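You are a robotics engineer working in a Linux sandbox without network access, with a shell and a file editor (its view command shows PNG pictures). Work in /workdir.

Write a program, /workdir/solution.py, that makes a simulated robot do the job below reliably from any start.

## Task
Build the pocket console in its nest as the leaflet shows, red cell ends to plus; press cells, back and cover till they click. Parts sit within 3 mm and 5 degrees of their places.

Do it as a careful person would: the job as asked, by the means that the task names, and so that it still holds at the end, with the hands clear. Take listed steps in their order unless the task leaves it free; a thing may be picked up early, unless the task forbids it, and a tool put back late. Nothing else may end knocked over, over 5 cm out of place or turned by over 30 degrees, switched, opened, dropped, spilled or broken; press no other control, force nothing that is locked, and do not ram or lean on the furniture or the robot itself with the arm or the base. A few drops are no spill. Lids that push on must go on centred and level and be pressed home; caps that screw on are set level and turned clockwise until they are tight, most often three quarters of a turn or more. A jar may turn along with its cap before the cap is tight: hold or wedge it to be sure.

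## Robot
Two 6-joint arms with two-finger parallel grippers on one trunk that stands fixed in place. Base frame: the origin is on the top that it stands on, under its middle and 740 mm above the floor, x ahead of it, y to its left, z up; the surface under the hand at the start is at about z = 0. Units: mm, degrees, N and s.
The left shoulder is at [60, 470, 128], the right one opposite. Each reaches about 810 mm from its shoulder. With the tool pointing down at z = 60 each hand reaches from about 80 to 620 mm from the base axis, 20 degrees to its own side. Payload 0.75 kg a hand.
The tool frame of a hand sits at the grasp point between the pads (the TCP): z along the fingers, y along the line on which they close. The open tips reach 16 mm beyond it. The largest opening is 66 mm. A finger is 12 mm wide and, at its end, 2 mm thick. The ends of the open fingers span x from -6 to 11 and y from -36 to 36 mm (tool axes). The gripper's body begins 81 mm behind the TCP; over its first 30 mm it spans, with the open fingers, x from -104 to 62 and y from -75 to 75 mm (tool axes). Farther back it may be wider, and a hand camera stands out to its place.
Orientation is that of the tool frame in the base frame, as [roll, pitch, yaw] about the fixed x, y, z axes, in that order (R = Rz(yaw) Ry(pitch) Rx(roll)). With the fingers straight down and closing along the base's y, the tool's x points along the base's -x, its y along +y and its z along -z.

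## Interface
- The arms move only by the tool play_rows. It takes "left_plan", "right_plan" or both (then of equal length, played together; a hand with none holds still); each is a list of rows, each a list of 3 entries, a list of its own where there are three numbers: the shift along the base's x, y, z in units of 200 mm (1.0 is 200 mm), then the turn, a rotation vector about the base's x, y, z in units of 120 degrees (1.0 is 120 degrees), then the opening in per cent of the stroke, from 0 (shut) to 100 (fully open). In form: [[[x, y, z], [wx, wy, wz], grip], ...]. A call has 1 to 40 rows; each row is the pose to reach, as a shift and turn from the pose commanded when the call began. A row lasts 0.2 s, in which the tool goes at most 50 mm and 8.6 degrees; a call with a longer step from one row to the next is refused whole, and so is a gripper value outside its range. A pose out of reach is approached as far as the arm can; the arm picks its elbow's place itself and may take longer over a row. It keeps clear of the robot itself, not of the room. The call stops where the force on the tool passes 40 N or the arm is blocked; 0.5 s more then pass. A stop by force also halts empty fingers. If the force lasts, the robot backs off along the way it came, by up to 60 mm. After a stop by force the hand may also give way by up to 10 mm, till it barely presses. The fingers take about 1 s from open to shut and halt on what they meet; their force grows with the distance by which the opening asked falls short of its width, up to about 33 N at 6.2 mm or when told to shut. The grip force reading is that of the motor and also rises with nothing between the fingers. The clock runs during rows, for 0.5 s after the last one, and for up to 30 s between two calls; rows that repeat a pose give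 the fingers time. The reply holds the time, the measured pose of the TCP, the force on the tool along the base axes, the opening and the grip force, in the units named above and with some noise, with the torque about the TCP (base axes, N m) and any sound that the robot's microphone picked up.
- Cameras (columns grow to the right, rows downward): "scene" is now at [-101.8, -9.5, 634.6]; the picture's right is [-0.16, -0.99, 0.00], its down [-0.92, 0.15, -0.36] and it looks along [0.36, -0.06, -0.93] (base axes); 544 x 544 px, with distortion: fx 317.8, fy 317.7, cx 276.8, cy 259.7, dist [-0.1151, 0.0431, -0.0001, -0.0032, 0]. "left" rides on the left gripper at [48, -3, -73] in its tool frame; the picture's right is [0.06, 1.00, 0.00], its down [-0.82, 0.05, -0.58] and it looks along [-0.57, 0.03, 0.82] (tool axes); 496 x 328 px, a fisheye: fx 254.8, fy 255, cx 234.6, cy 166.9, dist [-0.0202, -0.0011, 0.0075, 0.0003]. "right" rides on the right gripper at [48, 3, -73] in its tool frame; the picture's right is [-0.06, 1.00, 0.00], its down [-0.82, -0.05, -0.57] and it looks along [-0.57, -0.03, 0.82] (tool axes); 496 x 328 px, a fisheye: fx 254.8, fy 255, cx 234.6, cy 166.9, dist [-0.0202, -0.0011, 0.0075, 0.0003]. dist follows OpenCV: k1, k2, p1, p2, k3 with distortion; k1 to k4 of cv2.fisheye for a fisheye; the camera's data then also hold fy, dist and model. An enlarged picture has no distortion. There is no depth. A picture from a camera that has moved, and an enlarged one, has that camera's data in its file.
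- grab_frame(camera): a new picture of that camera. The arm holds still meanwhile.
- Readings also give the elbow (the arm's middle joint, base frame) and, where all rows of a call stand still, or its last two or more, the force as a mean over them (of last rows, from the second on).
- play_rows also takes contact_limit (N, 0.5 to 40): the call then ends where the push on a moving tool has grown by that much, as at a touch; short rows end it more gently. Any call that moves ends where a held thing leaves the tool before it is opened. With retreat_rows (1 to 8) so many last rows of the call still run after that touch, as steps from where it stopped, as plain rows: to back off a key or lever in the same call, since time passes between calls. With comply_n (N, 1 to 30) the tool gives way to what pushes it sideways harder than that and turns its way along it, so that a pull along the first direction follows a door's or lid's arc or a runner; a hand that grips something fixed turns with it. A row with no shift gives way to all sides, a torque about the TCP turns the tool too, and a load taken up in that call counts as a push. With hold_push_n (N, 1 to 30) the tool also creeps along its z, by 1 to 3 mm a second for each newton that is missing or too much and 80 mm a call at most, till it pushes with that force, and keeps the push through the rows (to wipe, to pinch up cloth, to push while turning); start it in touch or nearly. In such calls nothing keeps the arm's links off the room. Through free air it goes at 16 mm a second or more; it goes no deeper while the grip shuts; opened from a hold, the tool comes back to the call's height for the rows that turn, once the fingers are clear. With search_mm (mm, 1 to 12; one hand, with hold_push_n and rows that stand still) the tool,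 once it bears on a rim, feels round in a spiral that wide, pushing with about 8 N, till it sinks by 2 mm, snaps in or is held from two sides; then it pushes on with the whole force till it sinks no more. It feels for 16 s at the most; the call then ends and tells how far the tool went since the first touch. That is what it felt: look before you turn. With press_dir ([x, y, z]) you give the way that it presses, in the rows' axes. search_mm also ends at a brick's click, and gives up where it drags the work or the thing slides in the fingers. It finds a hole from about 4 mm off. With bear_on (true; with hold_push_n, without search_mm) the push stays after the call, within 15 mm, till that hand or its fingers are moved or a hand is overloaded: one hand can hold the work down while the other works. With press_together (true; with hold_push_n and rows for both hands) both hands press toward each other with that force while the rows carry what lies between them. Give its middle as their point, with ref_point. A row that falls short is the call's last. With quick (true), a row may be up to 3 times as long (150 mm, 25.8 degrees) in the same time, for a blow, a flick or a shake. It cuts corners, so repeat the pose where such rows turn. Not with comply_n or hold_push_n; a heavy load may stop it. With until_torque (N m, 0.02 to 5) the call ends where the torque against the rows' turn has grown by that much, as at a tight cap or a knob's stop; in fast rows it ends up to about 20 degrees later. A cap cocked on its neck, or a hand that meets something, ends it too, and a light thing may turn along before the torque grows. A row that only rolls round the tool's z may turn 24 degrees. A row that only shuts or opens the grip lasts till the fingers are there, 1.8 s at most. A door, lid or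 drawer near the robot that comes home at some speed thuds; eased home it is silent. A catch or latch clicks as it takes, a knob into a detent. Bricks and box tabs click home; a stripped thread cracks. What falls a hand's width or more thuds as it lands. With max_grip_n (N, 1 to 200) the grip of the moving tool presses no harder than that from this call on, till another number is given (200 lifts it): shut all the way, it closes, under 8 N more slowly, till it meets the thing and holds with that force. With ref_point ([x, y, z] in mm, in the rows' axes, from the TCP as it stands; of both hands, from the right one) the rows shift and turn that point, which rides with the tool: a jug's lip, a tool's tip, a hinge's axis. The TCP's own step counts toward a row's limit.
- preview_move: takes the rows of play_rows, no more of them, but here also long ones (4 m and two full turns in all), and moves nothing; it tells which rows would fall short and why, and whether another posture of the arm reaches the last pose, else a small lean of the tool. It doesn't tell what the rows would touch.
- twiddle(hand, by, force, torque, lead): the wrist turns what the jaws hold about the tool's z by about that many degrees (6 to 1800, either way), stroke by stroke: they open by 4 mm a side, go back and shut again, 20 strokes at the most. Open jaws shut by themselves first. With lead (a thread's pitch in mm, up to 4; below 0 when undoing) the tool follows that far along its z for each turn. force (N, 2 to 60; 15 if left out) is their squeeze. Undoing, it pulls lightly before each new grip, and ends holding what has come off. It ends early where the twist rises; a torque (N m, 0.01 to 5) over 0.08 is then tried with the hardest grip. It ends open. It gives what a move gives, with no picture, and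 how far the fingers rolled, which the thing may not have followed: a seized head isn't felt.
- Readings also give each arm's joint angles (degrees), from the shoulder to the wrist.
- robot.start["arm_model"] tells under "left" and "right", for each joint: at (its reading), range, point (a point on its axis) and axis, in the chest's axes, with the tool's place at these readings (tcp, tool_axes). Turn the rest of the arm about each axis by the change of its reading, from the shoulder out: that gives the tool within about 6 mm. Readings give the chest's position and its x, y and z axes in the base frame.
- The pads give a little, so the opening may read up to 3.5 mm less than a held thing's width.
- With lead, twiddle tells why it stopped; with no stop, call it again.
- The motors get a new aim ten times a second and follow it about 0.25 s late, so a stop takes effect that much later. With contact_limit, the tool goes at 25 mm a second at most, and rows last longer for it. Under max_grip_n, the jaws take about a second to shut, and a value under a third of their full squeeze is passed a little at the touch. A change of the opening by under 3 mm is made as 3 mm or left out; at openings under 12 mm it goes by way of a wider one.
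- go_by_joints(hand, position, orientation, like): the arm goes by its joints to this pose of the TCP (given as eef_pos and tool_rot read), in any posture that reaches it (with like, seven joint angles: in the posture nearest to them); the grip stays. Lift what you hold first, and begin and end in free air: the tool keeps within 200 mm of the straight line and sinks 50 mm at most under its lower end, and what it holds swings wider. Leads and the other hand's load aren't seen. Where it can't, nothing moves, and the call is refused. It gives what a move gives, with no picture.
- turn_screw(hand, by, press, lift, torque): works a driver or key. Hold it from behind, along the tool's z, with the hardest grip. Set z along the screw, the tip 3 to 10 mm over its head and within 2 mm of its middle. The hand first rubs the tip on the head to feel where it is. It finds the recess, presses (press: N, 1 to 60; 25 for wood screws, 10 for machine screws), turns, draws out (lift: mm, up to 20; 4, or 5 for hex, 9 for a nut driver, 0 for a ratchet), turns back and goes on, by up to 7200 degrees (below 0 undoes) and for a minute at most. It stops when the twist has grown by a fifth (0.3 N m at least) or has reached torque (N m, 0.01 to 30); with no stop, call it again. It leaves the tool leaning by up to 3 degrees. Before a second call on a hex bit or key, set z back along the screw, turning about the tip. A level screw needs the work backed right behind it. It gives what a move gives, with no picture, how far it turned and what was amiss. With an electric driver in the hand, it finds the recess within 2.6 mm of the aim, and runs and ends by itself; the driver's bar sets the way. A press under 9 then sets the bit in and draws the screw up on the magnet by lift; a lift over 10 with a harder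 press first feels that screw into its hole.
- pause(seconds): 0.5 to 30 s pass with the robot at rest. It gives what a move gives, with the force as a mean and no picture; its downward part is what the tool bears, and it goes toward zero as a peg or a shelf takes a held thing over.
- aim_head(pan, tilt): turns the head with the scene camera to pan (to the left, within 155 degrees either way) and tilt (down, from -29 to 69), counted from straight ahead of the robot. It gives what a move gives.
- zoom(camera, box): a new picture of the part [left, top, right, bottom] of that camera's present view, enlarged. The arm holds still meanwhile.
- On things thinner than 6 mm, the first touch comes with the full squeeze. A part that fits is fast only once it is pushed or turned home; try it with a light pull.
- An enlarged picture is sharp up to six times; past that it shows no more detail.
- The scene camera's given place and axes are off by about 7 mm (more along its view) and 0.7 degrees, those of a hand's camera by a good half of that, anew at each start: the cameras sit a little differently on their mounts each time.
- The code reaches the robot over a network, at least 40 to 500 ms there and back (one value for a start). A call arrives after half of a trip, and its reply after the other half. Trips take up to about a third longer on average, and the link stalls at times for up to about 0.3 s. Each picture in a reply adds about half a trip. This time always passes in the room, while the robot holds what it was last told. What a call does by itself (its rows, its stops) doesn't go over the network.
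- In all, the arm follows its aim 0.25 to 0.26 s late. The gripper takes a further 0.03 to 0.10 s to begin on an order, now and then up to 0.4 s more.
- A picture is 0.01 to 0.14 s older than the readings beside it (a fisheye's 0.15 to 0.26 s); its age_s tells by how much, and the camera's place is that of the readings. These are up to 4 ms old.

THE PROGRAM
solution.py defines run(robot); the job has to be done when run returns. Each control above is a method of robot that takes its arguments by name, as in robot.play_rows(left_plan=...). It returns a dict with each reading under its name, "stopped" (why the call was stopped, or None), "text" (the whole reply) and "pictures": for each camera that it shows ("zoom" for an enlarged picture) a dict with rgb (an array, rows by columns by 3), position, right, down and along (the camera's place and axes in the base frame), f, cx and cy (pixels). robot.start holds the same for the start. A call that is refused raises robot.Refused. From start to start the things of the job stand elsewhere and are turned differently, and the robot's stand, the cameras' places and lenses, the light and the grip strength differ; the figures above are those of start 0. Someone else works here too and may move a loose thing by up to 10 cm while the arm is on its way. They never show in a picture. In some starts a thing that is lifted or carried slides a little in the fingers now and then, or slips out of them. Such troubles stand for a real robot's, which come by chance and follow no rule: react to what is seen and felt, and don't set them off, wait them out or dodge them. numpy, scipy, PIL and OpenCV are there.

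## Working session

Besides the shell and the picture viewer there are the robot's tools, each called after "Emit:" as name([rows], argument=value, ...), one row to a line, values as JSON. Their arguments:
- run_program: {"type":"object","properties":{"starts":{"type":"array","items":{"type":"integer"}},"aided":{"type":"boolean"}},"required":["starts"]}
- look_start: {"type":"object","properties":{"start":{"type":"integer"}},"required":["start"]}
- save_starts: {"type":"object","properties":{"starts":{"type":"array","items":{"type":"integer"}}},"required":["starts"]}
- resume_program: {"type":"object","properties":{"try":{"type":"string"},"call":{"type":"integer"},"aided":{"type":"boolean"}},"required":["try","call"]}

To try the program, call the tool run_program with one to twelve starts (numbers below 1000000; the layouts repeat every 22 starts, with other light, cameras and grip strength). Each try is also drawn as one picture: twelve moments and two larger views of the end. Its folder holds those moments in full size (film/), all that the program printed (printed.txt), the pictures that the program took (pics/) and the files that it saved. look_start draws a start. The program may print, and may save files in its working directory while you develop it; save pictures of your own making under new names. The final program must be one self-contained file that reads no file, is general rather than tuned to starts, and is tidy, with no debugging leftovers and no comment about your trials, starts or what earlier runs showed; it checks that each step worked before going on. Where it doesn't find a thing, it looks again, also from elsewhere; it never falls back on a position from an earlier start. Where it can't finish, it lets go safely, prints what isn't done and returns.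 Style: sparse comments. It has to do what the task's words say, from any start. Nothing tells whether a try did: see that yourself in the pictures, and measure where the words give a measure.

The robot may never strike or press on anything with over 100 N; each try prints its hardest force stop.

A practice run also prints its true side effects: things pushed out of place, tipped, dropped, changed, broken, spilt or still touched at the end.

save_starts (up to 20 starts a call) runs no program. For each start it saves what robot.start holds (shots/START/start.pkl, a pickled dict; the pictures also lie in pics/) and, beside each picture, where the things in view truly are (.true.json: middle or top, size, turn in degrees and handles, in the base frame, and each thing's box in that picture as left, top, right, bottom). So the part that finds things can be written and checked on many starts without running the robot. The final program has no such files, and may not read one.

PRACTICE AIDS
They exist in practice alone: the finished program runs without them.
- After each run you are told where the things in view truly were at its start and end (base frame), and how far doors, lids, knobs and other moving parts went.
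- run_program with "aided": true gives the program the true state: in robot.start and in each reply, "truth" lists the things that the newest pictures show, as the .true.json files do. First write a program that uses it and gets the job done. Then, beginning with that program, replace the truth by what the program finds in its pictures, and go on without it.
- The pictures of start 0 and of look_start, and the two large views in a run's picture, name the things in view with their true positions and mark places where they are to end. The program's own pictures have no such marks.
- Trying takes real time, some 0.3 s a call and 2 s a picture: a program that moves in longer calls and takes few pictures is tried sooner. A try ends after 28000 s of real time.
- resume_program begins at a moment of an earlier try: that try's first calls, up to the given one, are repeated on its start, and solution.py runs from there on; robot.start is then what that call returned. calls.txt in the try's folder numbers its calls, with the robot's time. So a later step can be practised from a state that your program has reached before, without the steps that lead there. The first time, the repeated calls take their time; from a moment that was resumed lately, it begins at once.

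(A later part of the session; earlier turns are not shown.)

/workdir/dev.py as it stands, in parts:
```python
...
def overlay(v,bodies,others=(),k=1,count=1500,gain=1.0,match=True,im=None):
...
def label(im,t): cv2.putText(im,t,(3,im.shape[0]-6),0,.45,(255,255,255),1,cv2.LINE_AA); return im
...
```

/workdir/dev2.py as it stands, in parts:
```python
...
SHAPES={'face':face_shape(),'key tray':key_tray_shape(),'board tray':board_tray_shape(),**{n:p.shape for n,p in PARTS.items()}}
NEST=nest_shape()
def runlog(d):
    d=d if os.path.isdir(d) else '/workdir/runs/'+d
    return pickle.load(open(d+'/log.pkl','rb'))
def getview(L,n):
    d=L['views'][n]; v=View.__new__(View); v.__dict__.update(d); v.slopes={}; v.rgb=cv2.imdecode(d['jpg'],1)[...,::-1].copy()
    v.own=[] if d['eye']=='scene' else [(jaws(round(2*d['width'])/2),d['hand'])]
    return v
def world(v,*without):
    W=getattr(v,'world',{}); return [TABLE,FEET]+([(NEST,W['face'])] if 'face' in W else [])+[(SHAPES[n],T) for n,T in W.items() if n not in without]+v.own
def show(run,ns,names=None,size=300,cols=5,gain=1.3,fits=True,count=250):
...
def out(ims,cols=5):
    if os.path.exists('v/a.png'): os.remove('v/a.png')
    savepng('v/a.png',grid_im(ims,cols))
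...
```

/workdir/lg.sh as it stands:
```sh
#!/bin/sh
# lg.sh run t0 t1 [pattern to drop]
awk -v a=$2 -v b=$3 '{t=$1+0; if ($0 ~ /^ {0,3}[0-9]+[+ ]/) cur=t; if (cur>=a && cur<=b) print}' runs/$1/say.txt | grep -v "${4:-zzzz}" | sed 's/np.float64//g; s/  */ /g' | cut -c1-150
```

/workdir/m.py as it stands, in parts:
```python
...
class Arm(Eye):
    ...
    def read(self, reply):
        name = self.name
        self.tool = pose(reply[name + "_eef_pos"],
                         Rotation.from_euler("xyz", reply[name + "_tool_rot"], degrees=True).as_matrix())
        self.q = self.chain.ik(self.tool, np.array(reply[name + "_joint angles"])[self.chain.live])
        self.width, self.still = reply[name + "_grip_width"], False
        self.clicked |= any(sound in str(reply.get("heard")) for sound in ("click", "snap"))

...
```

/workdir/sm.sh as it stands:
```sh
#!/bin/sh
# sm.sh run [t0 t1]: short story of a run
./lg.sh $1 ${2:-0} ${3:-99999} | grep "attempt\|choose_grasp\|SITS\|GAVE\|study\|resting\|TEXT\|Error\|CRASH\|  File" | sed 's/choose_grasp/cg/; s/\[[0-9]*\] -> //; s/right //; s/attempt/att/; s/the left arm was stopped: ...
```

Emit:
run_program(starts=[30,41,44,45,46,48,50,51,54,55,56,57])

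```text
start 30: the program ran to its end; ended at 1174 s after 1155 calls; force stops 0; side effects: none; picture: runs/025_start30/film.png
truly, at the start (base frame, mm): screen module middle [190.0, -220.0, 14.0], turned -91.0 degrees; small speaker middle [125.0, -177.0, 12.0], turned -76.0 degrees; cross keycap middle [121.0, -273.0, 10.0], turned -162.0 degrees; round teal keycap middle [61.0, -305.0, 10.0], turned -154.0 degrees; shoulder keycap middle [88.0, -230.0, 15.0], turned -91.0 degrees; shoulder keycap middle [87.0, -294.0, 15.0], turned -91.0 degrees; round contact pad middle [191.0, -326.0, 13.0], turned -91.0 degrees; oval contact pad middle [135.0, -323.0, 13.0], turned -91.0 degrees; console main board middle [137.0, 198.0, 20.0], turned -85.0 degrees; small cell middle [83.0, 146.0, 14.0], turned -85.0 degrees; small cell middle [51.0, 143.0, 14.0], turned -85.0 degrees; console back middle [210.0, 205.0, 12.0], turned -85.0 degrees; battery cover middle [59.0, 237.0, 15.0], turned -85.0 degrees; pocket console leaflet middle [417.0, -77.0, 133.0], turned -81.0 degrees; console face middle [170.0, -30.0, 29.0], turned -90.0 degrees; assembly nest middle [170.0, -30.0, 13.0], turned -90.0 degrees
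truly, at the end (base frame, mm): console back middle [170.0, -30.0, 40.0], turned -90.0 degrees; battery cover middle [170.0, -30.0, 50.0], turned -90.0 degrees; key tray middle [138.0, -265.0, 15.0], turned -91.0 degrees; board tray middle [135.0, 198.0, 15.0], turned -85.0 degrees; yellow cloth middle [290.0, 486.0, 16.0], its own corners [[265.0, 555.0, 1.0], [214.0, 472.0, 1.0], [344.0, 367.0, 1.0], [384.0, 545.0, 1.0]], 34% lying open; orange t-shirt middle [298.0, -530.0, 30.0], its own corners (two of the hem, then the upper outer ends) [[221.0, -510.0, 2.0], [288.0, -559.0, 5.0], [286.0, -616.0, 1.0], [243.0, -441.0, 1.0]], the middle of its top edge [396.0, -555.0, 9.0], 18% lying open; pocket console leaflet middle [417.0, -77.0, 133.0], turned -81.0 degrees; console face middle [170.0, -30.0, 29.0], turned -90.0 degrees; assembly nest middle [170.0, -30.0, 13.0], turned -90.0 degrees; teal handheld middle [220.0, 660.0, 9.0], turned 0.0 degrees

start 41: the program ran to its end; ended at 2016 s after 1303 calls; force stops 0; side effects: none; picture: runs/025_start41/film.png
truly, at the start (base frame, mm): screen module middle [192.0, -219.0, 14.0], turned -90.0 degrees; small speaker middle [87.0, -346.0, 8.0], turned -23.0 degrees; cross keycap middle [43.0, -225.0, 11.0], turned -105.0 degrees; round orange keycap middle [86.0, -197.0, 10.0], turned -114.0 degrees; round teal keycap middle [158.0, -223.0, 10.0], turned -116.0 degrees; shoulder keycap middle [90.0, -231.0, 15.0], turned -90.0 degrees; shoulder keycap middle [90.0, -295.0, 15.0], turned -90.0 degrees; round contact pad middle [194.0, -325.0, 13.0], turned -90.0 degrees; oval contact pad middle [138.0, -323.0, 13.0], turned -90.0 degrees; console main board middle [127.0, 195.0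, 20.0], turned -89.0 degrees; small cell middle [70.0, 148.0, 14.0], turned -89.0 degrees; small cell middle [38.0, 147.0, 14.0], turned -89.0 degrees; console back middle [201.0, 197.0, 12.0], turned -89.0 degrees; battery cover middle [52.0, 240.0, 15.0], turned -89.0 degrees; pocket console leaflet middle [420.0, 3.0, 133.0], turned -86.0 degrees; console face middle [170.0, -30.0, 29.0], turned -90.0 degrees
truly, at the end (base frame, mm): console back middle [170.0, -30.0, 40.0], turned -90.0 degrees; battery cover middle [170.0, -30.0, 50.0], turned -90.0 degrees; key tray middle [140.0, -265.0, 15.0], turned -90.0 degrees; board tray middle [125.0, 195.0, 15.0], turned -89.0 degrees; yellow cloth middle [290.0, 486.0, 16.0], its own corners [[265.0, 555.0, 1.0], [214.0, 472.0, 1.0], [344.0, 367.0, 1.0], [384.0, 545.0, 1.0]], 34% lying open; orange t-shirt middle [298.0, -530.0, 30.0], its own corners (two of the hem, then the upper outer ends) [[221.0, -510.0, 2.0], [288.0, -559.0, 5.0], [286.0, -616.0, 1.0], [243.0, -441.0, 1.0]], the middle of its top edge [396.0, -555.0, 9.0], 18% lying open; console face middle [170.0, -30.0, 29.0], turned -90.0 degrees; assembly nest middle [170.0, -30.0, 13.0], turned -90.0 degrees; teal handheld middle [220.0, 660.0, 9.0], turned 0.0 degrees; pocket console leaflet middle [420.0, 3.0, 133.0], turned -86.0 degrees; brown mailer right inner wall middle [76.0, 719.0, 2.0], turned to 0.0 degrees (shut 90.0, open 0.0)
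truly, parts that move: brown mailer right inner wall turns from 90 (shut) to 0 (open) degrees: 0 at the start, 0 to 0 on the way, 0 at the end

start 44: the program ran to its end; ended at 2694 s after 1966 calls; force stops 0; side effects: none; picture: runs/025_start44/film.png
truly, at the start (base frame, mm): screen module middle [192.0, -219.0, 14.0], turned -90.0 degrees; small speaker middle [95.0, -337.0, 8.0], turned 138.0 degrees; cross keycap middle [139.0, -371.0, 8.0], turned -45.0 degrees; round orange keycap middle [59.0, -238.0, 10.0], turned 62.0 degrees; round teal keycap middle [86.0, -182.0, 10.0], turned -112.0 degrees; shoulder keycap middle [90.0, -231.0, 15.0], turned -90.0 degrees; shoulder keycap middle [90.0, -295.0, 15.0], turned -90.0 degrees; round contact pad middle [194.0, -325.0, 13.0], turned -90.0 degrees; oval contact pad middle [138.0, -323.0, 13.0], turned -90.0 degrees; console main board middle [145.0, 195.0, 20.0], turned -94.0 degrees; small cell middle [84.0, 153.0, 14.0], turned -94.0 degrees; small cell middle [52.0, 155.0, 14.0], turned -94.0 degrees; console back middle [219.0, 190.0, 12.0], turned -94.0 degrees; battery cover middle [75.0, 246.0, 15.0], turned -94.0 degrees; yellow cloth middle [290.0, 486.0, 16.0], its own corners [[265.0, 555.0, 1.0], [214.0, 472.0, 1.0], [344.0, 367.0, 1.0], [384.0, 545.0, 1.0]], 34% lying open; teal handheld middle [220.0, 660.0, 9.0], turned 0.0 degrees
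truly, at the end (base frame, mm): console main board middle [169.0, -28.0, 38.0], turned -90.0 degrees; small cell middle [182.0, -28.0, 40.0], turned -90.0 degrees; small cell middle [156.0, -28.0, 42.0], turned -90.0 degrees; console back middle [169.0, -29.0, 42.0], turned -90.0 degrees; battery cover middle [75.0, 246.0, 15.0], turned -94.0 degrees; key tray middle [140.0, -265.0, 15.0], turned -90.0 degrees; board tray middle [143.0, 195.0, 15.0], turned -94.0 degrees; yellow cloth middle [290.0, 486.0, 16.0], its own corners [[265.0, 555.0, 1.0], [214.0, 472.0, 1.0], [344.0, 367.0, 1.0], [384.0, 545.0, 1.0]], 34% lying open; orange t-shirt middle [298.0, -530.0, 30.0], its own corners (two of the hem, then the upper outer ends) [[221.0, -510.0, 2.0], [288.0, -559.0, 5.0], [286.0, -616.0, 1.0], [243.0, -441.0, 1.0]], the middle of its top edge [396.0, -555.0, 9.0], 18% lying open; console face middle [169.0, -29.0, 29.0], turned -90.0 degrees; assembly nest middle [170.0, -29.0, 13.0], turned -90.0 degrees; pocket console leaflet middle [428.0, 59.0, 133.0], turned -94.0 degrees; teal handheld middle [220.0, 660.0, 9.0], turned 0.0 degrees; brown mailer right inner wall middle [76.0, 719.0, 2.0], turned to 0.0 degrees (shut 90.0, open 0.0)
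truly, parts that move: brown mailer right inner wall turns from 90 (shut) to 0 (open) degrees: 0 at the start, 0 to 0 on the way, 0 at the end
Stopped because the back does not stay in its seat. Not fitted: back, cover.

start 45: the program ran to its end; ended at 1933 s after 1310 calls; force stops 0; side effects: none; picture: runs/025_start45/film.png
truly, at the start (base frame, mm): screen module middle [192.0, -219.0, 14.0], turned -90.0 degrees; small speaker middle [62.0, -183.0, 11.0], turned 61.0 degrees; cross keycap middle [91.0, -335.0, 10.0], turned 82.0 degrees; round orange keycap middle [136.0, -161.0, 6.0], turned -33.0 degrees; round teal keycap middle [43.0, -210.0, 6.0], turned 55.0 degrees; shoulder keycap middle [90.0, -231.0, 15.0], turned -90.0 degrees; shoulder keycap middle [90.0, -295.0, 15.0], turned -90.0 degrees; round contact pad middle [194.0, -325.0, 13.0], turned -90.0 degrees; oval contact pad middle [138.0, -323.0, 13.0], turned -90.0 degrees; console main board middle [136.0, 226.0, 20.0], turned -93.0 degrees; small cell middle [76.0, 183.0, 14.0], turned -93.0 degrees; small cell middle [44.0, 185.0, 14.0], turned -93.0 degrees; console back middle [210.0, 222.0, 12.0], turned -93.0 degrees; battery cover middle [65.0, 276.0, 15.0], turned -93.0 degrees; pocket console leaflet middle [419.0, 84.0, 133.0], turned -91.0 degrees; console face middle [170.0, -30.0, 29.0], turned -90.0 degrees
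truly, at the end (base frame, mm): console back middle [170.0, -30.0, 40.0], turned -90.0 degrees; battery cover middle [170.0, -30.0, 50.0], turned -90.0 degrees; key tray middle [140.0, -265.0, 15.0], turned -90.0 degrees; board tray middle [135.0, 226.0, 15.0], turned -93.0 degrees; yellow cloth middle [290.0, 486.0, 16.0], its own corners [[265.0, 555.0, 1.0], [214.0, 472.0, 1.0], [344.0, 367.0, 1.0], [384.0, 545.0, 1.0]], 34% lying open; orange t-shirt middle [298.0, -530.0, 30.0], its own corners (two of the hem, then the upper outer ends) [[221.0, -510.0, 2.0], [288.0, -559.0, 5.0], [286.0, -616.0, 1.0], [243.0, -441.0, 1.0]], the middle of its top edge [396.0, -555.0, 9.0], 18% lying open; pocket console leaflet middle [419.0, 84.0, 133.0], turned -91.0 degrees; console face middle [170.0, -30.0, 29.0], turned -90.0 degrees; assembly nest middle [170.0, -30.0, 13.0], turned -90.0 degrees; teal handheld middle [220.0, 660.0, 9.0], turned 0.0 degrees

start 46: the program ran to its end; ended at 1832 s after 1067 calls; force stops 0; side effects: none; picture: runs/025_start46/film.png
truly, at the start (base frame, mm): screen module middle [192.0, -219.0, 14.0], turned -90.0 degrees; small speaker middle [44.0, -255.0, 9.0], turned -2.0 degrees; cross keycap middle [139.0, -193.0, 13.0], turned -163.0 degrees; round orange keycap middle [59.0, -189.0, 10.0], turned 93.0 degrees; round teal keycap middle [103.0, -349.0, 10.0], turned 98.0 degrees; shoulder keycap middle [90.0, -231.0, 15.0], turned -90.0 degrees; shoulder keycap middle [90.0, -295.0, 15.0], turned -90.0 degrees; round contact pad middle [194.0, -325.0, 13.0], turned -90.0 degrees; oval contact pad middle [138.0, -323.0, 13.0], turned -90.0 degrees; console main board middle [160.0, 186.0,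 20.0], turned -92.0 degrees; small cell middle [100.0, 142.0, 14.0], turned -92.0 degrees; small cell middle [68.0, 143.0, 14.0], turned -92.0 degrees; console back middle [234.0, 183.0, 12.0], turned -92.0 degrees; battery cover middle [88.0, 234.0, 15.0], turned -92.0 degrees; yellow cloth middle [290.0, 486.0, 16.0], its own corners [[265.0, 555.0, 1.0], [214.0, 472.0, 1.0], [344.0, 367.0, 1.0], [384.0, 545.0, 1.0]], 34% lying open; teal handheld middle [220.0, 660.0, 9.0], turned 0.0 degrees
truly, at the end (base frame, mm): screen module middle [192.0, -219.0, 14.0], turned -90.0 degrees; small speaker middle [364.0, -234.0, 4.0], turned -51.0 degrees; cross keycap middle [139.0, -193.0, 13.0], turned -163.0 degrees; round orange keycap middle [59.0, -189.0, 10.0], turned 93.0 degrees; round teal keycap middle [103.0, -349.0, 10.0], turned 98.0 degrees; shoulder keycap middle [90.0, -231.0, 15.0], turned -90.0 degrees; shoulder keycap middle [90.0, -295.0, 15.0], turned -90.0 degrees; round contact pad middle [194.0, -325.0, 13.0], turned -90.0 degrees; oval contact pad middle [138.0, -323.0, 13.0], turned -90.0 degrees; console main board middle [160.0, 186.0, 20.0], turned -92.0 degrees; small cell middle [100.0, 142.0, 14.0], turned -92.0 degrees; small cell middle [68.0, 143.0, 14.0], turned -92.0 degrees; console back middle [234.0, 183.0, 12.0], turned -92.0 degrees; battery cover middle [88.0, 234.0, 15.0], turned -92.0 degrees; key tray middle [140.0, -265.0, 15.0], turned -90.0 degrees; board tray middle [158.0, 186.0, 15.0], turned -92.0 degrees
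Stopped because the speaker was not found. Not fitted: speaker, screen, teal key, orange key, cross key, left shoulder key, right shoulder key, oval pad, round pad, board, far cell, near cell, back, cover.

start 48: the program ran to its end; ended at 1731 s after 1267 calls; force stops 0; side effects: none; picture: runs/025_start48/film.png
truly, at the start (base frame, mm): screen module middle [192.0, -219.0, 14.0], turned -90.0 degrees; small speaker middle [58.0, -172.0, 14.0], turned 23.0 degrees; cross keycap middle [98.0, -162.0, 10.0], turned -178.0 degrees; round orange keycap middle [239.0, -180.0, 6.0], turned 92.0 degrees; round teal keycap middle [195.0, -297.0, 10.0], turned 91.0 degrees; shoulder keycap middle [90.0, -231.0, 15.0], turned -90.0 degrees; shoulder keycap middle [90.0, -295.0, 15.0], turned -90.0 degrees; round contact pad middle [194.0, -325.0, 13.0], turned -90.0 degrees; oval contact pad middle [138.0, -323.0, 13.0], turned -90.0 degrees; console main board middle [140.0, 185.0, 20.0], turned -93.0 degrees; small cell middle [80.0, 143.0, 14.0], turned -93.0 degrees; small cell middle [48.0, 145.0, 14.0], turned -93.0 degrees; console back middle [214.0, 181.0, 12.0], turned -93.0 degrees; battery cover middle [69.0, 236.0, 15.0], turned -93.0 degrees; pocket console leaflet middle [430.0, 20.0, 133.0], turned -87.0 degrees; console face middle [170.0, -30.0, 29.0], turned -90.0 degrees
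truly, at the end (base frame, mm): console back middle [170.0, -29.0, 40.0], turned -90.0 degrees; battery cover middle [170.0, -29.0, 50.0], turned -90.0 degrees; key tray middle [140.0, -265.0, 15.0], turned -90.0 degrees; board tray middle [138.0, 186.0, 15.0], turned -93.0 degrees; yellow cloth middle [289.0, 487.0, 16.0], its own corners [[265.0, 555.0, 1.0], [214.0, 472.0, 1.0], [344.0, 367.0, 1.0], [384.0, 545.0, 1.0]], 34% lying open; orange t-shirt middle [299.0, -530.0, 30.0], its own corners (two of the hem, then the upper outer ends) [[221.0, -509.0, 2.0], [288.0, -559.0, 5.0], [286.0, -615.0, 1.0], [243.0, -441.0, 1.0]], the middle of its top edge [396.0, -555.0, 9.0], 18% lying open; console face middle [170.0, -29.0, 29.0], turned -90.0 degrees; assembly nest middle [170.0, -30.0, 13.0], turned -90.0 degrees; teal handheld middle [220.0, 660.0, 9.0], turned 0.0 degrees; pocket console leaflet middle [430.0, 20.0, 133.0], turned -87.0 degrees

start 50: the program ran to its end; ended at 1259 s after 1181 calls; force stops 0; side effects: none; picture: runs/025_start50/film.png
truly, at the start (base frame, mm): screen module middle [192.0, -219.0, 14.0], turned -90.0 degrees; small speaker middle [61.0, -190.0, 11.0], turned -177.0 degrees; cross keycap middle [194.0, -279.0, 16.0], turned -90.0 degrees; round orange keycap middle [121.0, -217.0, 10.0], turned 68.0 degrees; round teal keycap middle [69.0, -335.0, 10.0], turned 149.0 degrees; shoulder keycap middle [90.0, -231.0, 15.0], turned -90.0 degrees; shoulder keycap middle [90.0, -295.0, 15.0], turned -90.0 degrees; round contact pad middle [194.0, -325.0, 13.0], turned -90.0 degrees; oval contact pad middle [138.0, -323.0, 13.0], turned -90.0 degrees; console main board middle [147.0, 196.0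, 20.0], turned -81.0 degrees; small cell middle [97.0, 142.0, 14.0], turned -81.0 degrees; small cell middle [66.0, 137.0, 14.0], turned -81.0 degrees; console back middle [220.0, 208.0, 12.0], turned -81.0 degrees; battery cover middle [67.0, 230.0, 15.0], turned -81.0 degrees; pocket console leaflet middle [433.0, -83.0, 133.0], turned -81.0 degrees; console face middle [170.0, -30.0, 29.0], turned -90.0 degrees
truly, at the end (base frame, mm): console back middle [170.0, -29.0, 40.0], turned -90.0 degrees; battery cover middle [170.0, -29.0, 50.0], turned -90.0 degrees; key tray middle [140.0, -265.0, 15.0], turned -90.0 degrees; board tray middle [145.0, 196.0, 15.0], turned -81.0 degrees; yellow cloth middle [289.0, 487.0, 16.0], its own corners [[265.0, 555.0, 1.0], [214.0, 472.0, 1.0], [344.0, 367.0, 1.0], [384.0, 545.0, 1.0]], 34% lying open; orange t-shirt middle [299.0, -530.0, 30.0], its own corners (two of the hem, then the upper outer ends) [[221.0, -509.0, 2.0], [288.0, -559.0, 5.0], [286.0, -615.0, 1.0], [243.0, -441.0, 1.0]], the middle of its top edge [396.0, -555.0, 9.0], 18% lying open; console face middle [170.0, -29.0, 29.0], turned -90.0 degrees; pocket console leaflet middle [433.0, -83.0, 133.0], turned -81.0 degrees; assembly nest middle [170.0, -30.0, 13.0], turned -90.0 degrees; teal handheld middle [220.0, 660.0, 9.0], turned 0.0 degrees

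start 51: the program ran to its end; ended at 1453 s after 1308 calls; force stops 0; side effects: none; picture: runs/025_start51/film.png
truly, at the start (base frame, mm): screen module middle [192.0, -219.0, 14.0], turned -90.0 degrees; small speaker middle [111.0, -178.0, 12.0], turned 36.0 degrees; cross keycap middle [57.0, -213.0, 14.0], turned 53.0 degrees; round orange keycap middle [239.0, -187.0, 6.0], turned -69.0 degrees; round teal keycap middle [65.0, -290.0, 10.0], turned -79.0 degrees; shoulder keycap middle [90.0, -231.0, 15.0], turned -90.0 degrees; shoulder keycap middle [90.0, -295.0, 15.0], turned -90.0 degrees; round contact pad middle [194.0, -325.0, 13.0], turned -90.0 degrees; oval contact pad middle [138.0, -323.0, 13.0], turned -90.0 degrees; console main board middle [151.0, 212.0, 20.0], turned -107.0 degrees; small cell middle [82.0, 185.0, 14.0], turned -107.0 degrees; small cell middle [52.0, 195.0, 14.0], turned -107.0 degrees; console back middle [227.0, 172.0, 12.0], turned 78.0 degrees; battery cover middle [94.0, 278.0, 15.0], turned -107.0 degrees; pocket console leaflet middle [426.0, -77.0, 133.0], turned -92.0 degrees; console face middle [170.0, -30.0, 29.0], turned -90.0 degrees
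truly, at the end (base frame, mm): console back middle [170.0, -30.0, 40.0], turned -90.0 degrees; battery cover middle [170.0, -30.0, 50.0], turned -89.0 degrees; key tray middle [140.0, -265.0, 15.0], turned -90.0 degrees; board tray middle [150.0, 213.0, 15.0], turned -107.0 degrees; yellow cloth middle [290.0, 486.0, 16.0], its own corners [[265.0, 555.0, 1.0], [214.0, 472.0, 1.0], [344.0, 367.0, 1.0], [384.0, 545.0, 1.0]], 34% lying open; orange t-shirt middle [298.0, -530.0, 30.0], its own corners (two of the hem, then the upper outer ends) [[221.0, -510.0, 2.0], [288.0, -559.0, 5.0], [286.0, -616.0, 1.0], [243.0, -441.0, 1.0]], the middle of its top edge [396.0, -555.0, 9.0], 18% lying open; console face middle [170.0, -30.0, 29.0], turned -90.0 degrees; pocket console leaflet middle [426.0, -77.0, 133.0], turned -92.0 degrees; assembly nest middle [170.0, -30.0, 13.0], turned -90.0 degrees; teal handheld middle [220.0, 660.0, 9.0], turned 0.0 degrees

start 54: the program ran to its end; ended at 1636 s after 1272 calls; force stops 0; side effects: none; picture: runs/025_start54/film.png
truly, at the start (base frame, mm): screen module middle [192.0, -219.0, 14.0], turned -90.0 degrees; small speaker middle [187.0, -275.0, 14.0], turned 29.0 degrees; cross keycap middle [141.0, -163.0, 11.0], turned 146.0 degrees; round orange keycap middle [74.0, -335.0, 10.0], turned 165.0 degrees; round teal keycap middle [72.0, -197.0, 10.0], turned 70.0 degrees; shoulder keycap middle [90.0, -231.0, 15.0], turned -90.0 degrees; shoulder keycap middle [90.0, -295.0, 15.0], turned -90.0 degrees; round contact pad middle [194.0, -325.0, 13.0], turned -90.0 degrees; oval contact pad middle [138.0, -323.0, 13.0], turned -90.0 degrees; console main board middle [138.0, 216.0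, 20.0], turned -68.0 degrees; small cell middle [101.0, 152.0, 14.0], turned -68.0 degrees; small cell middle [72.0, 140.0, 14.0], turned -68.0 degrees; console back middle [207.0, 243.0, 12.0], turned -68.0 degrees; battery cover middle [52.0, 231.0, 15.0], turned -68.0 degrees; yellow cloth middle [289.0, 487.0, 16.0], its own corners [[265.0, 555.0, 1.0], [214.0, 472.0, 1.0], [344.0, 367.0, 1.0], [384.0, 545.0, 1.0]], 34% lying open; orange t-shirt middle [299.0, -530.0, 30.0], its own corners (two of the hem, then the upper outer ends) [[221.0, -509.0, 2.0], [288.0, -559.0, 5.0], [286.0, -615.0, 1.0], [243.0, -441.0, 1.0]], the middle of its top edge [396.0, -555.0, 9.0], 18% lying open
truly, at the end (base frame, mm): console back middle [170.0, -29.0, 40.0], turned -90.0 degrees; battery cover middle [170.0, -29.0, 50.0], turned -90.0 degrees; key tray middle [140.0, -265.0, 15.0], turned -90.0 degrees; board tray middle [136.0, 215.0, 15.0], turned -68.0 degrees; yellow cloth middle [289.0, 487.0, 16.0], its own corners [[265.0, 555.0, 1.0], [214.0, 472.0, 1.0], [344.0, 367.0, 1.0], [384.0, 545.0, 1.0]], 34% lying open; orange t-shirt middle [299.0, -530.0, 30.0], its own corners (two of the hem, then the upper outer ends) [[221.0, -509.0, 2.0], [288.0, -559.0, 5.0], [286.0, -615.0, 1.0], [243.0, -441.0, 1.0]], the middle of its top edge [396.0, -555.0, 9.0], 18% lying open; console face middle [170.0, -29.0, 29.0], turned -90.0 degrees; pocket console leaflet middle [430.0, -91.0, 133.0], turned -93.0 degrees; assembly nest middle [170.0, -30.0, 13.0], turned -90.0 degrees; teal handheld middle [220.0, 660.0, 9.0], turned 0.0 degrees

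start 55: the program ran to its end; ended at 1737 s after 1303 calls; force stops 0; side effects: none; picture: runs/025_start55/film.png
truly, at the start (base frame, mm): screen module middle [192.0, -169.0, 14.0], turned -90.0 degrees; small speaker middle [43.0, -121.0, 9.0], turned 129.0 degrees; cross keycap middle [92.0, -317.0, 11.0], turned -175.0 degrees; round orange keycap middle [77.0, -130.0, 10.0], turned -18.0 degrees; round teal keycap middle [58.0, -207.0, 10.0], turned 64.0 degrees; shoulder keycap middle [90.0, -181.0, 15.0], turned -90.0 degrees; shoulder keycap middle [90.0, -245.0, 15.0], turned -90.0 degrees; round contact pad middle [194.0, -275.0, 13.0], turned -90.0 degrees; oval contact pad middle [138.0, -273.0, 13.0], turned -90.0 degrees; console main board middle [145.0, 248.0, 20.0], turned -95.0 degrees; small cell middle [83.0, 207.0, 14.0], turned -95.0 degrees; small cell middle [52.0, 210.0, 14.0], turned -95.0 degrees; console back middle [219.0, 242.0, 12.0], turned -95.0 degrees; battery cover middle [75.0, 300.0, 15.0], turned -95.0 degrees; pocket console leaflet middle [414.0, -60.0, 133.0], turned -92.0 degrees; key tray middle [140.0, -215.0, 15.0], turned -90.0 degrees
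truly, at the end (base frame, mm): shoulder keycap middle [198.0, -31.0, 27.0], turned -89.0 degrees; console back middle [170.0, 20.0, 40.0], turned -90.0 degrees; battery cover middle [170.0, 20.0, 50.0], turned -90.0 degrees; board tray middle [143.0, 248.0, 15.0], turned -95.0 degrees; key tray middle [140.0, -215.0, 15.0], turned -90.0 degrees; orange t-shirt middle [298.0, -480.0, 30.0], its own corners (two of the hem, then the upper outer ends) [[221.0, -460.0, 2.0], [288.0, -509.0, 5.0], [286.0, -566.0, 1.0], [243.0, -391.0, 1.0]], the middle of its top edge [396.0, -505.0, 9.0], 18% lying open; yellow cloth middle [290.0, 536.0, 16.0], its own corners [[265.0, 605.0, 1.0], [214.0, 522.0, 1.0], [344.0, 417.0, 1.0], [384.0, 595.0, 1.0]], 34% lying open; pocket console leaflet middle [414.0, -60.0, 133.0], turned -92.0 degrees; console face middle [170.0, 20.0, 29.0], turned -90.0 degrees; assembly nest middle [170.0, 20.0, 13.0], turned -90.0 degrees; teal handheld middle [220.0, 710.0, 9.0], turned 0.0 degrees

start 56: the program ran to its end; ended at 1617 s after 1311 calls; force stops 0; side effects: none; picture: runs/025_start56/film.png
truly, at the start (base frame, mm): screen module middle [192.0, -219.0, 14.0], turned -90.0 degrees; small speaker middle [62.0, -339.0, 11.0], turned -168.0 degrees; cross keycap middle [128.0, -251.0, 14.0], turned -112.0 degrees; round orange keycap middle [206.0, -181.0, 10.0], turned -90.0 degrees; round teal keycap middle [69.0, -164.0, 6.0], turned -104.0 degrees; shoulder keycap middle [90.0, -231.0, 15.0], turned -90.0 degrees; shoulder keycap middle [90.0, -295.0, 15.0], turned -90.0 degrees; round contact pad middle [194.0, -325.0, 13.0], turned -90.0 degrees; oval contact pad middle [138.0, -323.0, 13.0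], turned -90.0 degrees; console main board middle [160.0, 216.0, 20.0], turned -101.0 degrees; small cell middle [95.0, 181.0, 14.0], turned -101.0 degrees; small cell middle [63.0, 187.0, 14.0], turned -101.0 degrees; console back middle [233.0, 202.0, 12.0], turned -101.0 degrees; battery cover middle [96.0, 274.0, 15.0], turned -101.0 degrees; pocket console leaflet middle [415.0, -142.0, 133.0], turned -77.0 degrees; console face middle [170.0, -30.0, 29.0], turned -90.0 degrees
truly, at the end (base frame, mm): console back middle [170.0, -30.0, 40.0], turned -90.0 degrees; battery cover middle [170.0, -30.0, 50.0], turned -90.0 degrees; key tray middle [140.0, -265.0, 15.0], turned -90.0 degrees; board tray middle [158.0, 216.0, 15.0], turned -101.0 degrees; yellow cloth middle [290.0, 486.0, 16.0], its own corners [[265.0, 555.0, 1.0], [214.0, 472.0, 1.0], [344.0, 367.0, 1.0], [384.0, 545.0, 1.0]], 34% lying open; orange t-shirt middle [298.0, -530.0, 30.0], its own corners (two of the hem, then the upper outer ends) [[221.0, -510.0, 2.0], [288.0, -559.0, 5.0], [286.0, -616.0, 1.0], [243.0, -441.0, 1.0]], the middle of its top edge [396.0, -555.0, 9.0], 18% lying open; pocket console leaflet middle [415.0, -142.0, 133.0], turned -77.0 degrees; console face middle [170.0, -30.0, 29.0], turned -90.0 degrees; assembly nest middle [170.0, -30.0, 13.0], turned -90.0 degrees; teal handheld middle [220.0, 660.0, 9.0], turned 0.0 degrees

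start 57: the program ran to its end; ended at 1492 s after 1384 calls; force stops 0; side effects: none; picture: runs/025_start57/film.png
truly, at the start (base frame, mm): screen module middle [178.0, -218.0, 14.0], turned -87.0 degrees; small speaker middle [52.0, -194.0, 8.0], turned 113.0 degrees; cross keycap middle [111.0, -179.0, 14.0], turned 145.0 degrees; round orange keycap middle [125.0, -249.0, 16.0], turned -87.0 degrees; round teal keycap middle [181.0, -297.0, 10.0], turned 2.0 degrees; shoulder keycap middle [76.0, -235.0, 15.0], turned -87.0 degrees; shoulder keycap middle [80.0, -299.0, 15.0], turned -87.0 degrees; round contact pad middle [186.0, -323.0, 13.0], turned -87.0 degrees; oval contact pad middle [130.0, -324.0, 13.0], turned -87.0 degrees; console main board middle [151.0, 210.0, 20.0], turned -111.0 degrees; small cell middle [80.0, 189.0, 14.0], turned -111.0 degrees; small cell middle [50.0, 200.0, 14.0], turned -111.0 degrees; console back middle [220.0, 184.0, 12.0], turned -111.0 degrees; battery cover middle [98.0, 280.0, 15.0], turned -111.0 degrees; pocket console leaflet middle [426.0, -29.0, 133.0], turned -93.0 degrees; console face middle [170.0, -30.0, 29.0], turned -90.0 degrees
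truly, at the end (base frame, mm): console back middle [170.0, -30.0, 40.0], turned -90.0 degrees; battery cover middle [170.0, -30.0, 50.0], turned -90.0 degrees; key tray middle [128.0, -266.0, 15.0], turned -87.0 degrees; board tray middle [149.0, 211.0, 15.0], turned -111.0 degrees; yellow cloth middle [290.0, 486.0, 16.0], its own corners [[265.0, 555.0, 1.0], [214.0, 472.0, 1.0], [344.0, 367.0, 1.0], [384.0, 545.0, 1.0]], 34% lying open; orange t-shirt middle [298.0, -530.0, 30.0], its own corners (two of the hem, then the upper outer ends) [[221.0, -510.0, 2.0], [288.0, -559.0, 5.0], [286.0, -616.0, 1.0], [243.0, -441.0, 1.0]], the middle of its top edge [396.0, -555.0, 9.0], 18% lying open; console face middle [170.0, -30.0, 29.0], turned -90.0 degrees; assembly nest middle [170.0, -30.0, 13.0], turned -90.0 degrees; teal handheld middle [220.0, 660.0, 9.0], turned 0.0 degrees; pocket console leaflet middle [426.0, -29.0, 133.0], turned -93.0 degrees
```

```bash
cd /workdir; ./sm.sh 025_start46 0 1900 130 | head -40; echo; ./sm.sh 025_start44 1300 2800 130 | head -60
```

```text
 12+68 #25 study cross key [ 144.86 -200.69 9.85] True
 91+25 #37 study orange key [ 65.62 -189.53 10.18] True
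 127+25 #49 study teal key [ 110.54 -349.62 10.36] True
 162+26 #61 study speaker [ 49.44 -254.58 10.47] True
 188+0 #61 cg speaker (grip12/6.7 <0.2 0.1 5.4 l170> 20)
 TEXT heard: thud
 188+49 #65 att speaker !! the arm was stopped: stopped in row 25 (right hand): the held thing left the tool; the commanded pose i
 243+24 #74 study speaker [ 206.46 -208.43 21.64] False
 280+28 #86 study speaker [ 175.67 -208.77 10.45] False
 308+31 #92 study speaker [ 224.87 -262.77 10.45] False
 339+41 #98 study speaker [ 157.67 -415.17 10.45] False
 380+69 #111 study speaker [169.19 140.98 10.29] False
 449+31 #117 study speaker [181.19 178.18 10.29] False
 520+24 #127 study speaker [154.34 -96.13 10.58] False
 565+23 #135 study speaker [143.38 -83.91 9.8 ] False
 603+31 #142 study speaker [163.3 -10.87 9.81] False
 646+22 #149 study speaker [163.46 -38.1 9.86] False
 682+24 #156 study speaker [137.44 -68.13 9.87] False
 733+20 #164 study speaker [179.59 205.63 10.48] False
 243+545#168 att speaker !! the speaker was not found
 797+27 #183 study speaker [ 174.9 -207.05 10.41] False
 825+31 #189 study speaker [ 225.3 -265.85 10.41] False
 856+44 #195 study speaker [ 156.9 -414.65 10.41] False
 900+34 #201 study speaker [166.58 141.89 10.48] False
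 934+12 #201 study speaker [23.49 53.28 19.88] !! the hand has no view of [23. 53. 20.]
 960+32 #209 study speaker [ 165.26 -424.05 10.5 ] False
1010+23 #217 study speaker [154.31 -96.21 10.5 ] False
1054+22 #225 study speaker [143.33 -82.09 9.83] False
1087+30 #232 study speaker [163.33 -11.08 9.83] False
1130+22 #239 study speaker [163.44 -39.14 9.84] False
1164+24 #246 study speaker [136.39 -68.1 9.79] False
1239+20 #257 study speaker [175.43 201.74 10.48] False
 797+474#258 att speaker !! the speaker was not found
1281+28 #273 study speaker [ 174.86 -208.18 10.48] False
1309+31 #279 study speaker [ 225.26 -264.58 10.48] False
1340+41 #285 study speaker [ 156.86 -414.58 10.48] False
1381+33 #291 study speaker [166.52 141.8 10.49] False
1414+13 #291 study speaker [23.48 53.22 19.82] !! the hand has no view of [23. 53. 20.]
1431+23 #298 study speaker [ 176.37 -227.21 10.56] False
1466+29 #305 study speaker [ 165.2 -425.3 10.57] False

1347 #183 SITS oval pad [0.9 0.6] [ 0.1 0.8 0.6 0.1 -0.3 0.3] 0.99 
1347+0 #183 cg round pad (grip25.1/5 <0.0 0.0 3.9 l180> 33)
1449 #195 SITS round pad [1.2 0.4] [-0.7 1. 0.4 0.1 -0.2 0.4] 0.9 
1347+102#195 att round pad True
1493+0 #202 cg left board (grip49.4/7 <13.0 0.0 5.5 l180> 57)
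1600 #214 SITS board [1.1 0.5] [ 0.9 0.6 -0.2 -0.2 -0.3 0.7] 0.83 
1449+151#214 att board True
1600+0 #214 cg left far cell (grip10/0 <0.0 0.0 -2.0 l180> 18)
 TEXT heard: snap
1702 #228 SITS far cell [0.9 0.4] [ 0.9 -0.2 0.4 0.2 0. -0.4] 0.94 C
1600+102#228 att far cell True
1702+0 #228 cg left near cell (grip10/0 <0.0 0.0 -2.0 l180> 18)
 TEXT heard: snap
1819 #242 SITS near cell [0.7 1. ] [ 0.7 0.2 1. -3.1 -0. 0.2] 0.93 C
1702+117#242 att near cell True
1819+0 #242 cg left back (grip57.8/10 <0.0 0.0 8.0 l180> 66)
1927 #255 SITS back [2.3 0.9] [ 1.9 -1.2 0.9 -0.5 -0.1 0.2] 0.95 
1819+108#255 att back False
1939 #259 SITS back [2. 1.1] [ 1.9 -0.7 1.1 -0.4 -0.1 0.3] 0.95 
1939+0 #259 cg left back (grip57.8/10 <0.0 0.0 8.0 l180> 66)
2029 #272 SITS back [1.7 1.2] [ 1.7 -0. 1.2 -0.3 -0.1 0. ] 0.91 
1927+103#272 att back False
2042 #276 SITS back [2.1 1.9] [ 1.6 1.2 1.9 -0.7 -0. -0. ] 0.96 
2042+0 #276 cg left back (grip57.8/10 <0.0 0.0 8.0 l180> 66)
2133 #289 SITS back [1.6 1.2] [ 1.4 -0.7 1.2 -0.3 -0.1 0.1] 0.97 
2029+104#289 att back False
2146 #293 SITS back [1.6 1.2] [ 1.4 -0.7 1.2 -0.2 -0.1 0.1] 0.97 
2146+0 #293 cg left back (grip57.8/10 <0.0 0.0 8.0 l180> 66)
2243 #306 SITS back [2. 0.6] [ 1.6 -1.2 0.6 -0.3 -0.2 0.1] 0.94 
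2133+110#306 att back False
2255 #310 SITS back [1.8 1.1] [ 1.5 -1. 1.1 -0.2 -0.1 0.2] 0.96 
2255+0 #310 cg left back (grip57.8/10 <0.0 0.0 8.0 l180> 66)
2357 #323 SITS back [1.7 0.6] [ 1.4 -1. 0.6 -0.1 -0.1 -0.1] 0.96 
2243+115#323 att back False
2371 #327 SITS back [1.6 1.1] [ 1.3 -1. 1.1 -0.2 -0.1 -0.1] 0.95 
2371+0 #327 cg left back (grip57.8/10 <0.0 0.0 8.0 l180> 66)
2472 #340 SITS back [1.6 1.3] [ 0.9 1.3 1.3 -0.7 -0.2 -0.7] 0.98 
2357+115#340 att back False
2485 #344 SITS back [1.8 1.7] [ 0.9 1.6 1.7 -0.7 -0.2 -0.7] 0.98 
2485+0 #344 cg left back (grip57.8/10 <0.0 0.0 8.0 l180> 66)
2577 #357 SITS back [1.7 1. ] [ 1.4 -1. 1. -0.1 -0.2 0.1] 0.96 
2472+104#357 att back False
2589 #361 SITS back [1.8 0.9] [ 1.4 -1.1 0.9 -0.2 -0.2 0.2] 0.94 
2589+0 #361 cg left back (grip57.8/10 <0.0 0.0 8.0 l180> 66)
2686 #374 SITS back [1.9 0.8] [ 1.3 -1.3 0.8 -0.3 -0.3 -0.1] 0.95 
2577+109#374 att back False
```

```bash
cd /workdir; ./lg.sh 025_start44 1440 1945 "ORACLE\|align\|DRIFT\|creep\|in hand" | sed 's/ obs left//' | head -64; grep -h "SITS back" runs/025*/say.txt runs/024*/say.txt | sed 's/  */ /g' | cut -c1-90 | awk 'NR<=6 || NR>22' | head -60
```

```text
1444 #192 obs right face 0.84 155 [-0.19 -0.06 0.14 -0.2 0. -0.34] [ 0.23 0.03 -0.03]
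1449 #194 obs right face 0.77 167 [-0.21 0.08 0.27 -0.17 0.01 -0.22] [ 0.25 -0.05 -0.14]
1449 #195 SITS round pad [1.2 0.4] [-0.7 1. 0.4 0.1 -0.2 0.4] 0.9 
1470 #199 board tray 0.92 285 [ 1.76 6.7 -1.28 0.84 -0.61 1.74] [ 0.11 -0.12 0. ]
1478 #200 board tray 0.92 111 [ 6.33 10.02 5.82 0.03 0.13 -0.34] [-0.55 0.08 -0.27]
1485 #201 face 0.77 209 [-3.88 -1.5 1.44 0.25 4.12 -0.41] [-0.13 0.12 -0.46]
1493 #202 face 0.85 164 [ 0.2 -0.39 -0.05 -0.08 0. -0.05] [-0.05 0.21 -0.14]
1455+38 #202 calibrate left [13] -> None
1493+0 #202 choose_grasp left board [0] -> (grip49.4/7 <13.0 0.0 5.5 l180> 57)
1499 #203 board tray 0.88 226 [-0.51 0.69 0.06 -0.05 -0.07 0.12] [ 0.11 -0.14 -0.1 ]
1506+5 #204 guide <163.0 194.6 20.3 l180> [4] -> -0.69 [ 0.15 -0.82 0.69] [-0.2 -0.2 0.1]
1514+5 #205 guide <163.0 195.5 24.6 l179> [3] -> -0.06 [-0.26 1.07 -0.06] [-0.7 -0.2 -0.1]
1493+28 #205 pick left board [16] -> None
1530 #207 face 0.87 131 [ 0.51 0.18 -0.33 0.16 -0.2 -0.08] [-0.13 -0.15 0.08]
1535 #208 face 0.85 246 [-0.23 -0.49 0.53 -0.29 -0.08 0.08] [ 0.03 0.01 -0.18]
1567+13 #210 guide <188.9 -30.1 38.4 l178> [10] -> -0.18 [-0.55 -0.05 0.18] [ 0.9 0.4 -0.1]
1580+9 #210 let_go left face [6] -> None
1522+67 #210 seat left <0.0 0.0 33.3 l0> [41] -> None
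1593 #211 face 0.76 128 [-0.24 0.72 -0.37 -0.21 -0.12 0.9 ] [ 0.16 -0.38 0.09]
1600 #213 face 0.75 133 [ 0.6 0.12 -0.26 -0.46 0.02 0.52] [-0.32 -0.22 0.12]
1600 #214 SITS board [1.1 0.5] [ 0.9 0.6 -0.2 -0.2 -0.3 0.7] 0.83 
1449+151#214 attempt board [76] -> True
 WALL 1897 cpu 105
1449+151#214fit_in board [76] -> None
1600+0 #214 choose_grasp left far cell [0] -> (grip10/0 <0.0 0.0 -2.0 l180> 18)
1609 #215 board tray 1.0 154 [-0.27 0.35 0.68 -0.16 -0.16 0.09] [ 0.04 -0.23 -0.14]
1613+6 #216 guide <90.1 153.0 12.7 l179> [4] -> 0.12 [ 0.08 -0.39 -0.12] [ 0.3 0. -0.2]
1621+6 #217 guide <90.0 153.1 17.9 l179> [4] -> -0.54 [-0.19 -0.13 -0.54] [-1.3 -0.1 0. ]
1600+29 #217 pick left far cell [15] -> None
1642 #219 face 0.95 181 [ 0.37 0.54 -0.45 0.14 -0.04 0.84] [-0.18 -0.36 0.17]
1651 #222 face 0.95 195 [ 0.15 0.47 0.27 -0.57 0.41 0.64] [-0.26 -0.48 -0.05]
 EXTRA {'heard': 'snap'} None
 TEXT heard: snap
1659+23 #224 guide <189.1 -29.7 39.1 l178> [17] -> 0.45 [-0.48 0.52 -0.45] [1.1 0.6 0.1]
1682+10 #224 let_go left board [7] -> None
1630+62 #224 seat left <13.0 0.0 7.3 l0> [35] -> None
1696 #225 face 0.87 149 [ 0.02 -0.44 -0.34 -0.4 -0.09 0.41] [-0.14 -0.08 0.19]
1702 #227 face 0.89 129 [-0.09 -0.29 0.18 -0.62 0.16 0.45] [-0.01 0.07 0.05]
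1702 #228 SITS far cell [0.9 0.4] [ 0.9 -0.2 0.4 0.2 0. -0.4] 0.94 C
1600+102#228 attempt far cell [55] -> True
 WALL 2239 cpu 108
1600+102#228fit_in far cell [55] -> None
1702+0 #228 choose_grasp left near cell [0] -> (grip10/0 <0.0 0.0 -2.0 l180> 18)
1712 #229 board tray 0.99 153 [-0.14 -0.01 0.1 -0.13 0.04 0. ] [ 0.05 -0. -0.03]
1718+7 #230 guide <57.7 155.1 12.8 l179> [5] -> -1.05 [-0.01 0.03 1.05] [-0.2 0.1 -0.2]
1731+5 #231 guide <57.7 154.1 18.2 l180> [3] -> -0.14 [ 0.18 -0.28 -0.14] [-1.1 0. 0. ]
1702+36 #231 pick left near cell [19] -> None
1752 #233 face 0.84 200 [-0.22 0.37 0.62 0.27 -0.24 0.28] [ 0.19 -0.18 -0.47]
1764 #236 face 0.85 207 [ 0.25 -0.31 0.6 -0.38 0.63 0.21] [-0.07 0.04 -0.83]
 EXTRA {'heard': 'snap'} None
 TEXT heard: snap
1781+16 #238 guide <162.9 -29.9 38.9 l180> [12] -> -0.37 [-0.38 0.16 0.37] [ 0.4 0. -0.2]
1797+12 #238 let_go left board [8] -> None
1739+70 #238 seat left <-13.0 0.0 7.3 l0> [41] -> None
1813 #239 face 0.84 143 [-0.23 0.12 -0.07 0.41 -0.02 0.29] [ 0.14 0.01 -0.51]
1819 #241 face 0.77 130 [0.14 0.61 0.13 0.08 0.06 0.32] [ 0.02 -0.32 -0.42]
1819 #242 SITS near cell [0.7 1. ] [ 0.7 0.2 1. -3.1 -0. 0.2] 0.93 C
1702+117#242 attempt near cell [65] -> True
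 WALL 2518 cpu 112
1702+117#242fit_in near cell [65] -> None
1819+0 #242 choose_grasp left back [0] -> (grip57.8/10 <0.0 0.0 8.0 l180> 66)
1826 #243 board tray 0.88 249 [-0.38 0.17 0.16 -0.17 0.16 -0.09] [ 0.1 -0.11 -0.1 ]
1834+5 #244 guide <223.9 190.3 12.7 l180> [4] -> -0.01 [-0.11 1.09 0.01] [-0. 0.1 -0.1]
1843+5 #245 guide <223.6 189.0 18.0 l179> [3] -> -0.15 [ 0.18 0.34 -0.15] [-0.9 -0.5 0. ]
1052 #229 SITS back [1.2 1.2] [ 0.5 -1.1 1.2 -0.4 -0. -0.3] 0.95 
1078 #233 SITS back [1. 0.4] [ 0.7 -0.7 0.4 -0.4 0. 0.1] 0.98 C
1821 #244 SITS back [1. 1.2] [ 0.9 -0.5 1.2 0.2 -0.5 0.1] 0.87 
1864 #248 SITS back [0.6 0.5] [ 0.6 0.2 0.4 0.2 -0.5 0.4] 0.9 C
1927 #255 SITS back [2.3 0.9] [ 1.9 -1.2 0.9 -0.5 -0.1 0.2] 0.95 
1939 #259 SITS back [2. 1.1] [ 1.9 -0.7 1.1 -0.4 -0.1 0.3] 0.95 
1604 #248 SITS back [0.5 0.3] [ 0.3 0.3 0.3 -0. 0.1 0. ] 0.94 C
1126 #231 SITS back [0.6 1.7] [ 0.6 0.2 1.7 0. -0.3 -0.2] 0.88 
1156 #235 SITS back [0.9 0.5] [ 0.9 0.4 0.3 0. -0.4 -0.6] 0.93 C
1323 #259 SITS back [0.8 1.5] [ 0.5 -0.6 1.5 0.2 -0.4 0.4] 0.96 
1354 #263 SITS back [0.7 0.6] [ 0.6 -0.2 0.6 0.3 -0.4 0.4] 0.98 C
1487 #244 SITS back [1.2 1.8] [ 0.9 -0.8 1.8 -0.3 -0. -0.1] 0.95 
1522 #248 SITS back [0.7 0.5] [ 0.5 -0.4 0.5 -0.5 -0. 0.1] 0.95 C
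1576 #244 SITS back [0.4 2.3] [ 0.4 0. 2.3 -0.1 0.2 -0.1] 0.87 
1612 #248 SITS back [0.5 1.1] [ 0.4 0.4 1.1 -0.1 0.1 -0.4] 0.88 C
1510 #261 SITS back [0.9 1.2] [ 0.7 -0.6 1.2 -0.2 -0.2 0. ] 0.92 
1542 #265 SITS back [1.3 0.3] [ 0.8 -1. 0.3 -0. 0. 0.4] 0.93 C
1292 #255 SITS back [0.7 1.6] [ 0.6 0.4 1.6 0.1 -0.2 -0.1] 0.86 
1321 #259 SITS back [0.6 0.1] [ 0.5 -0.3 0. -0.1 -0.1 -0. ] 0.91 C
1497 #267 SITS back [0.7 0.4] [ 0.6 -0.2 0.4 0. -0.5 -0.1] 0.96 C
1477 #275 SITS back [0.9 1.7] [ 0.9 0.2 1.7 0.2 -0.1 0.1] 0.88 C
1507 #279 SITS back [0.8 2. ] [ 0.7 0.3 2. 0.2 -0.1 0.1] 0.88 C
1389 #237 SITS back [0.9 1.7] [ 0.5 -0.7 1.7 -0.1 0. 0.2] 0.96 
1423 #241 SITS back [1.1 0.4] [ 0.8 -0.7 0.4 -0. 0.1 0.3] 0.97 C
1302 #251 SITS back [0.8 2. ] [ 0.5 0.6 2. 0.4 0.1 -0.1] 0.94 
1332 #255 SITS back [0.8 0.9] [ 0.3 0.7 0.9 0.3 -0. -0. ] 0.93 C
1463 #266 SITS back [0.7 0.5] [ 0.5 -0.4 0.5 -0.1 0.1 0.3] 0.96 C
1255 #233 SITS back [0.7 1.3] [0.7 0. 1.3 0.1 0.1 0.2] 0.98 
1285 #237 SITS back [0.9 0.2] [ 0.8 -0.5 -0.2 0.1 -0. 0.2] 0.95 C
1114 #240 SITS back [0.7 1.7] [ 0.7 0. 1.7 0.2 -0.1 0.2] 0.94 
1141 #244 SITS back [0.5 0.3] [0.5 0.1 0.2 0.2 0.1 0.4] 0.96 C
1204 #242 SITS back [0.6 0.6] [ 0.3 -0.5 0.6 -0.5 -0.4 -0.2] 0.88 
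1230 #246 SITS back [0.6 0.2] [ 0.6 -0. -0.2 -0.1 -0.3 0. ] 0.89 C
```

```bash
cd /workdir; cat > t.py <<'EOF'
exec(open('dev2.py').read())
L=runlog('025_start44')
ims=show(L,[252,253,254,255],size=560,gain=1.4,count=400)
for n in (252,254):
    v=getview(L,n); ims.append(label(overlay(v,[(SHAPES['face'],v.world['face']),(NEST,v.world['face'])],world(v,'face'),k=560/v.size[0],count=500,gain=1.4),f'{n} face'))
out(ims,2)
EOF
python t.py
```

```text
(no output)
```

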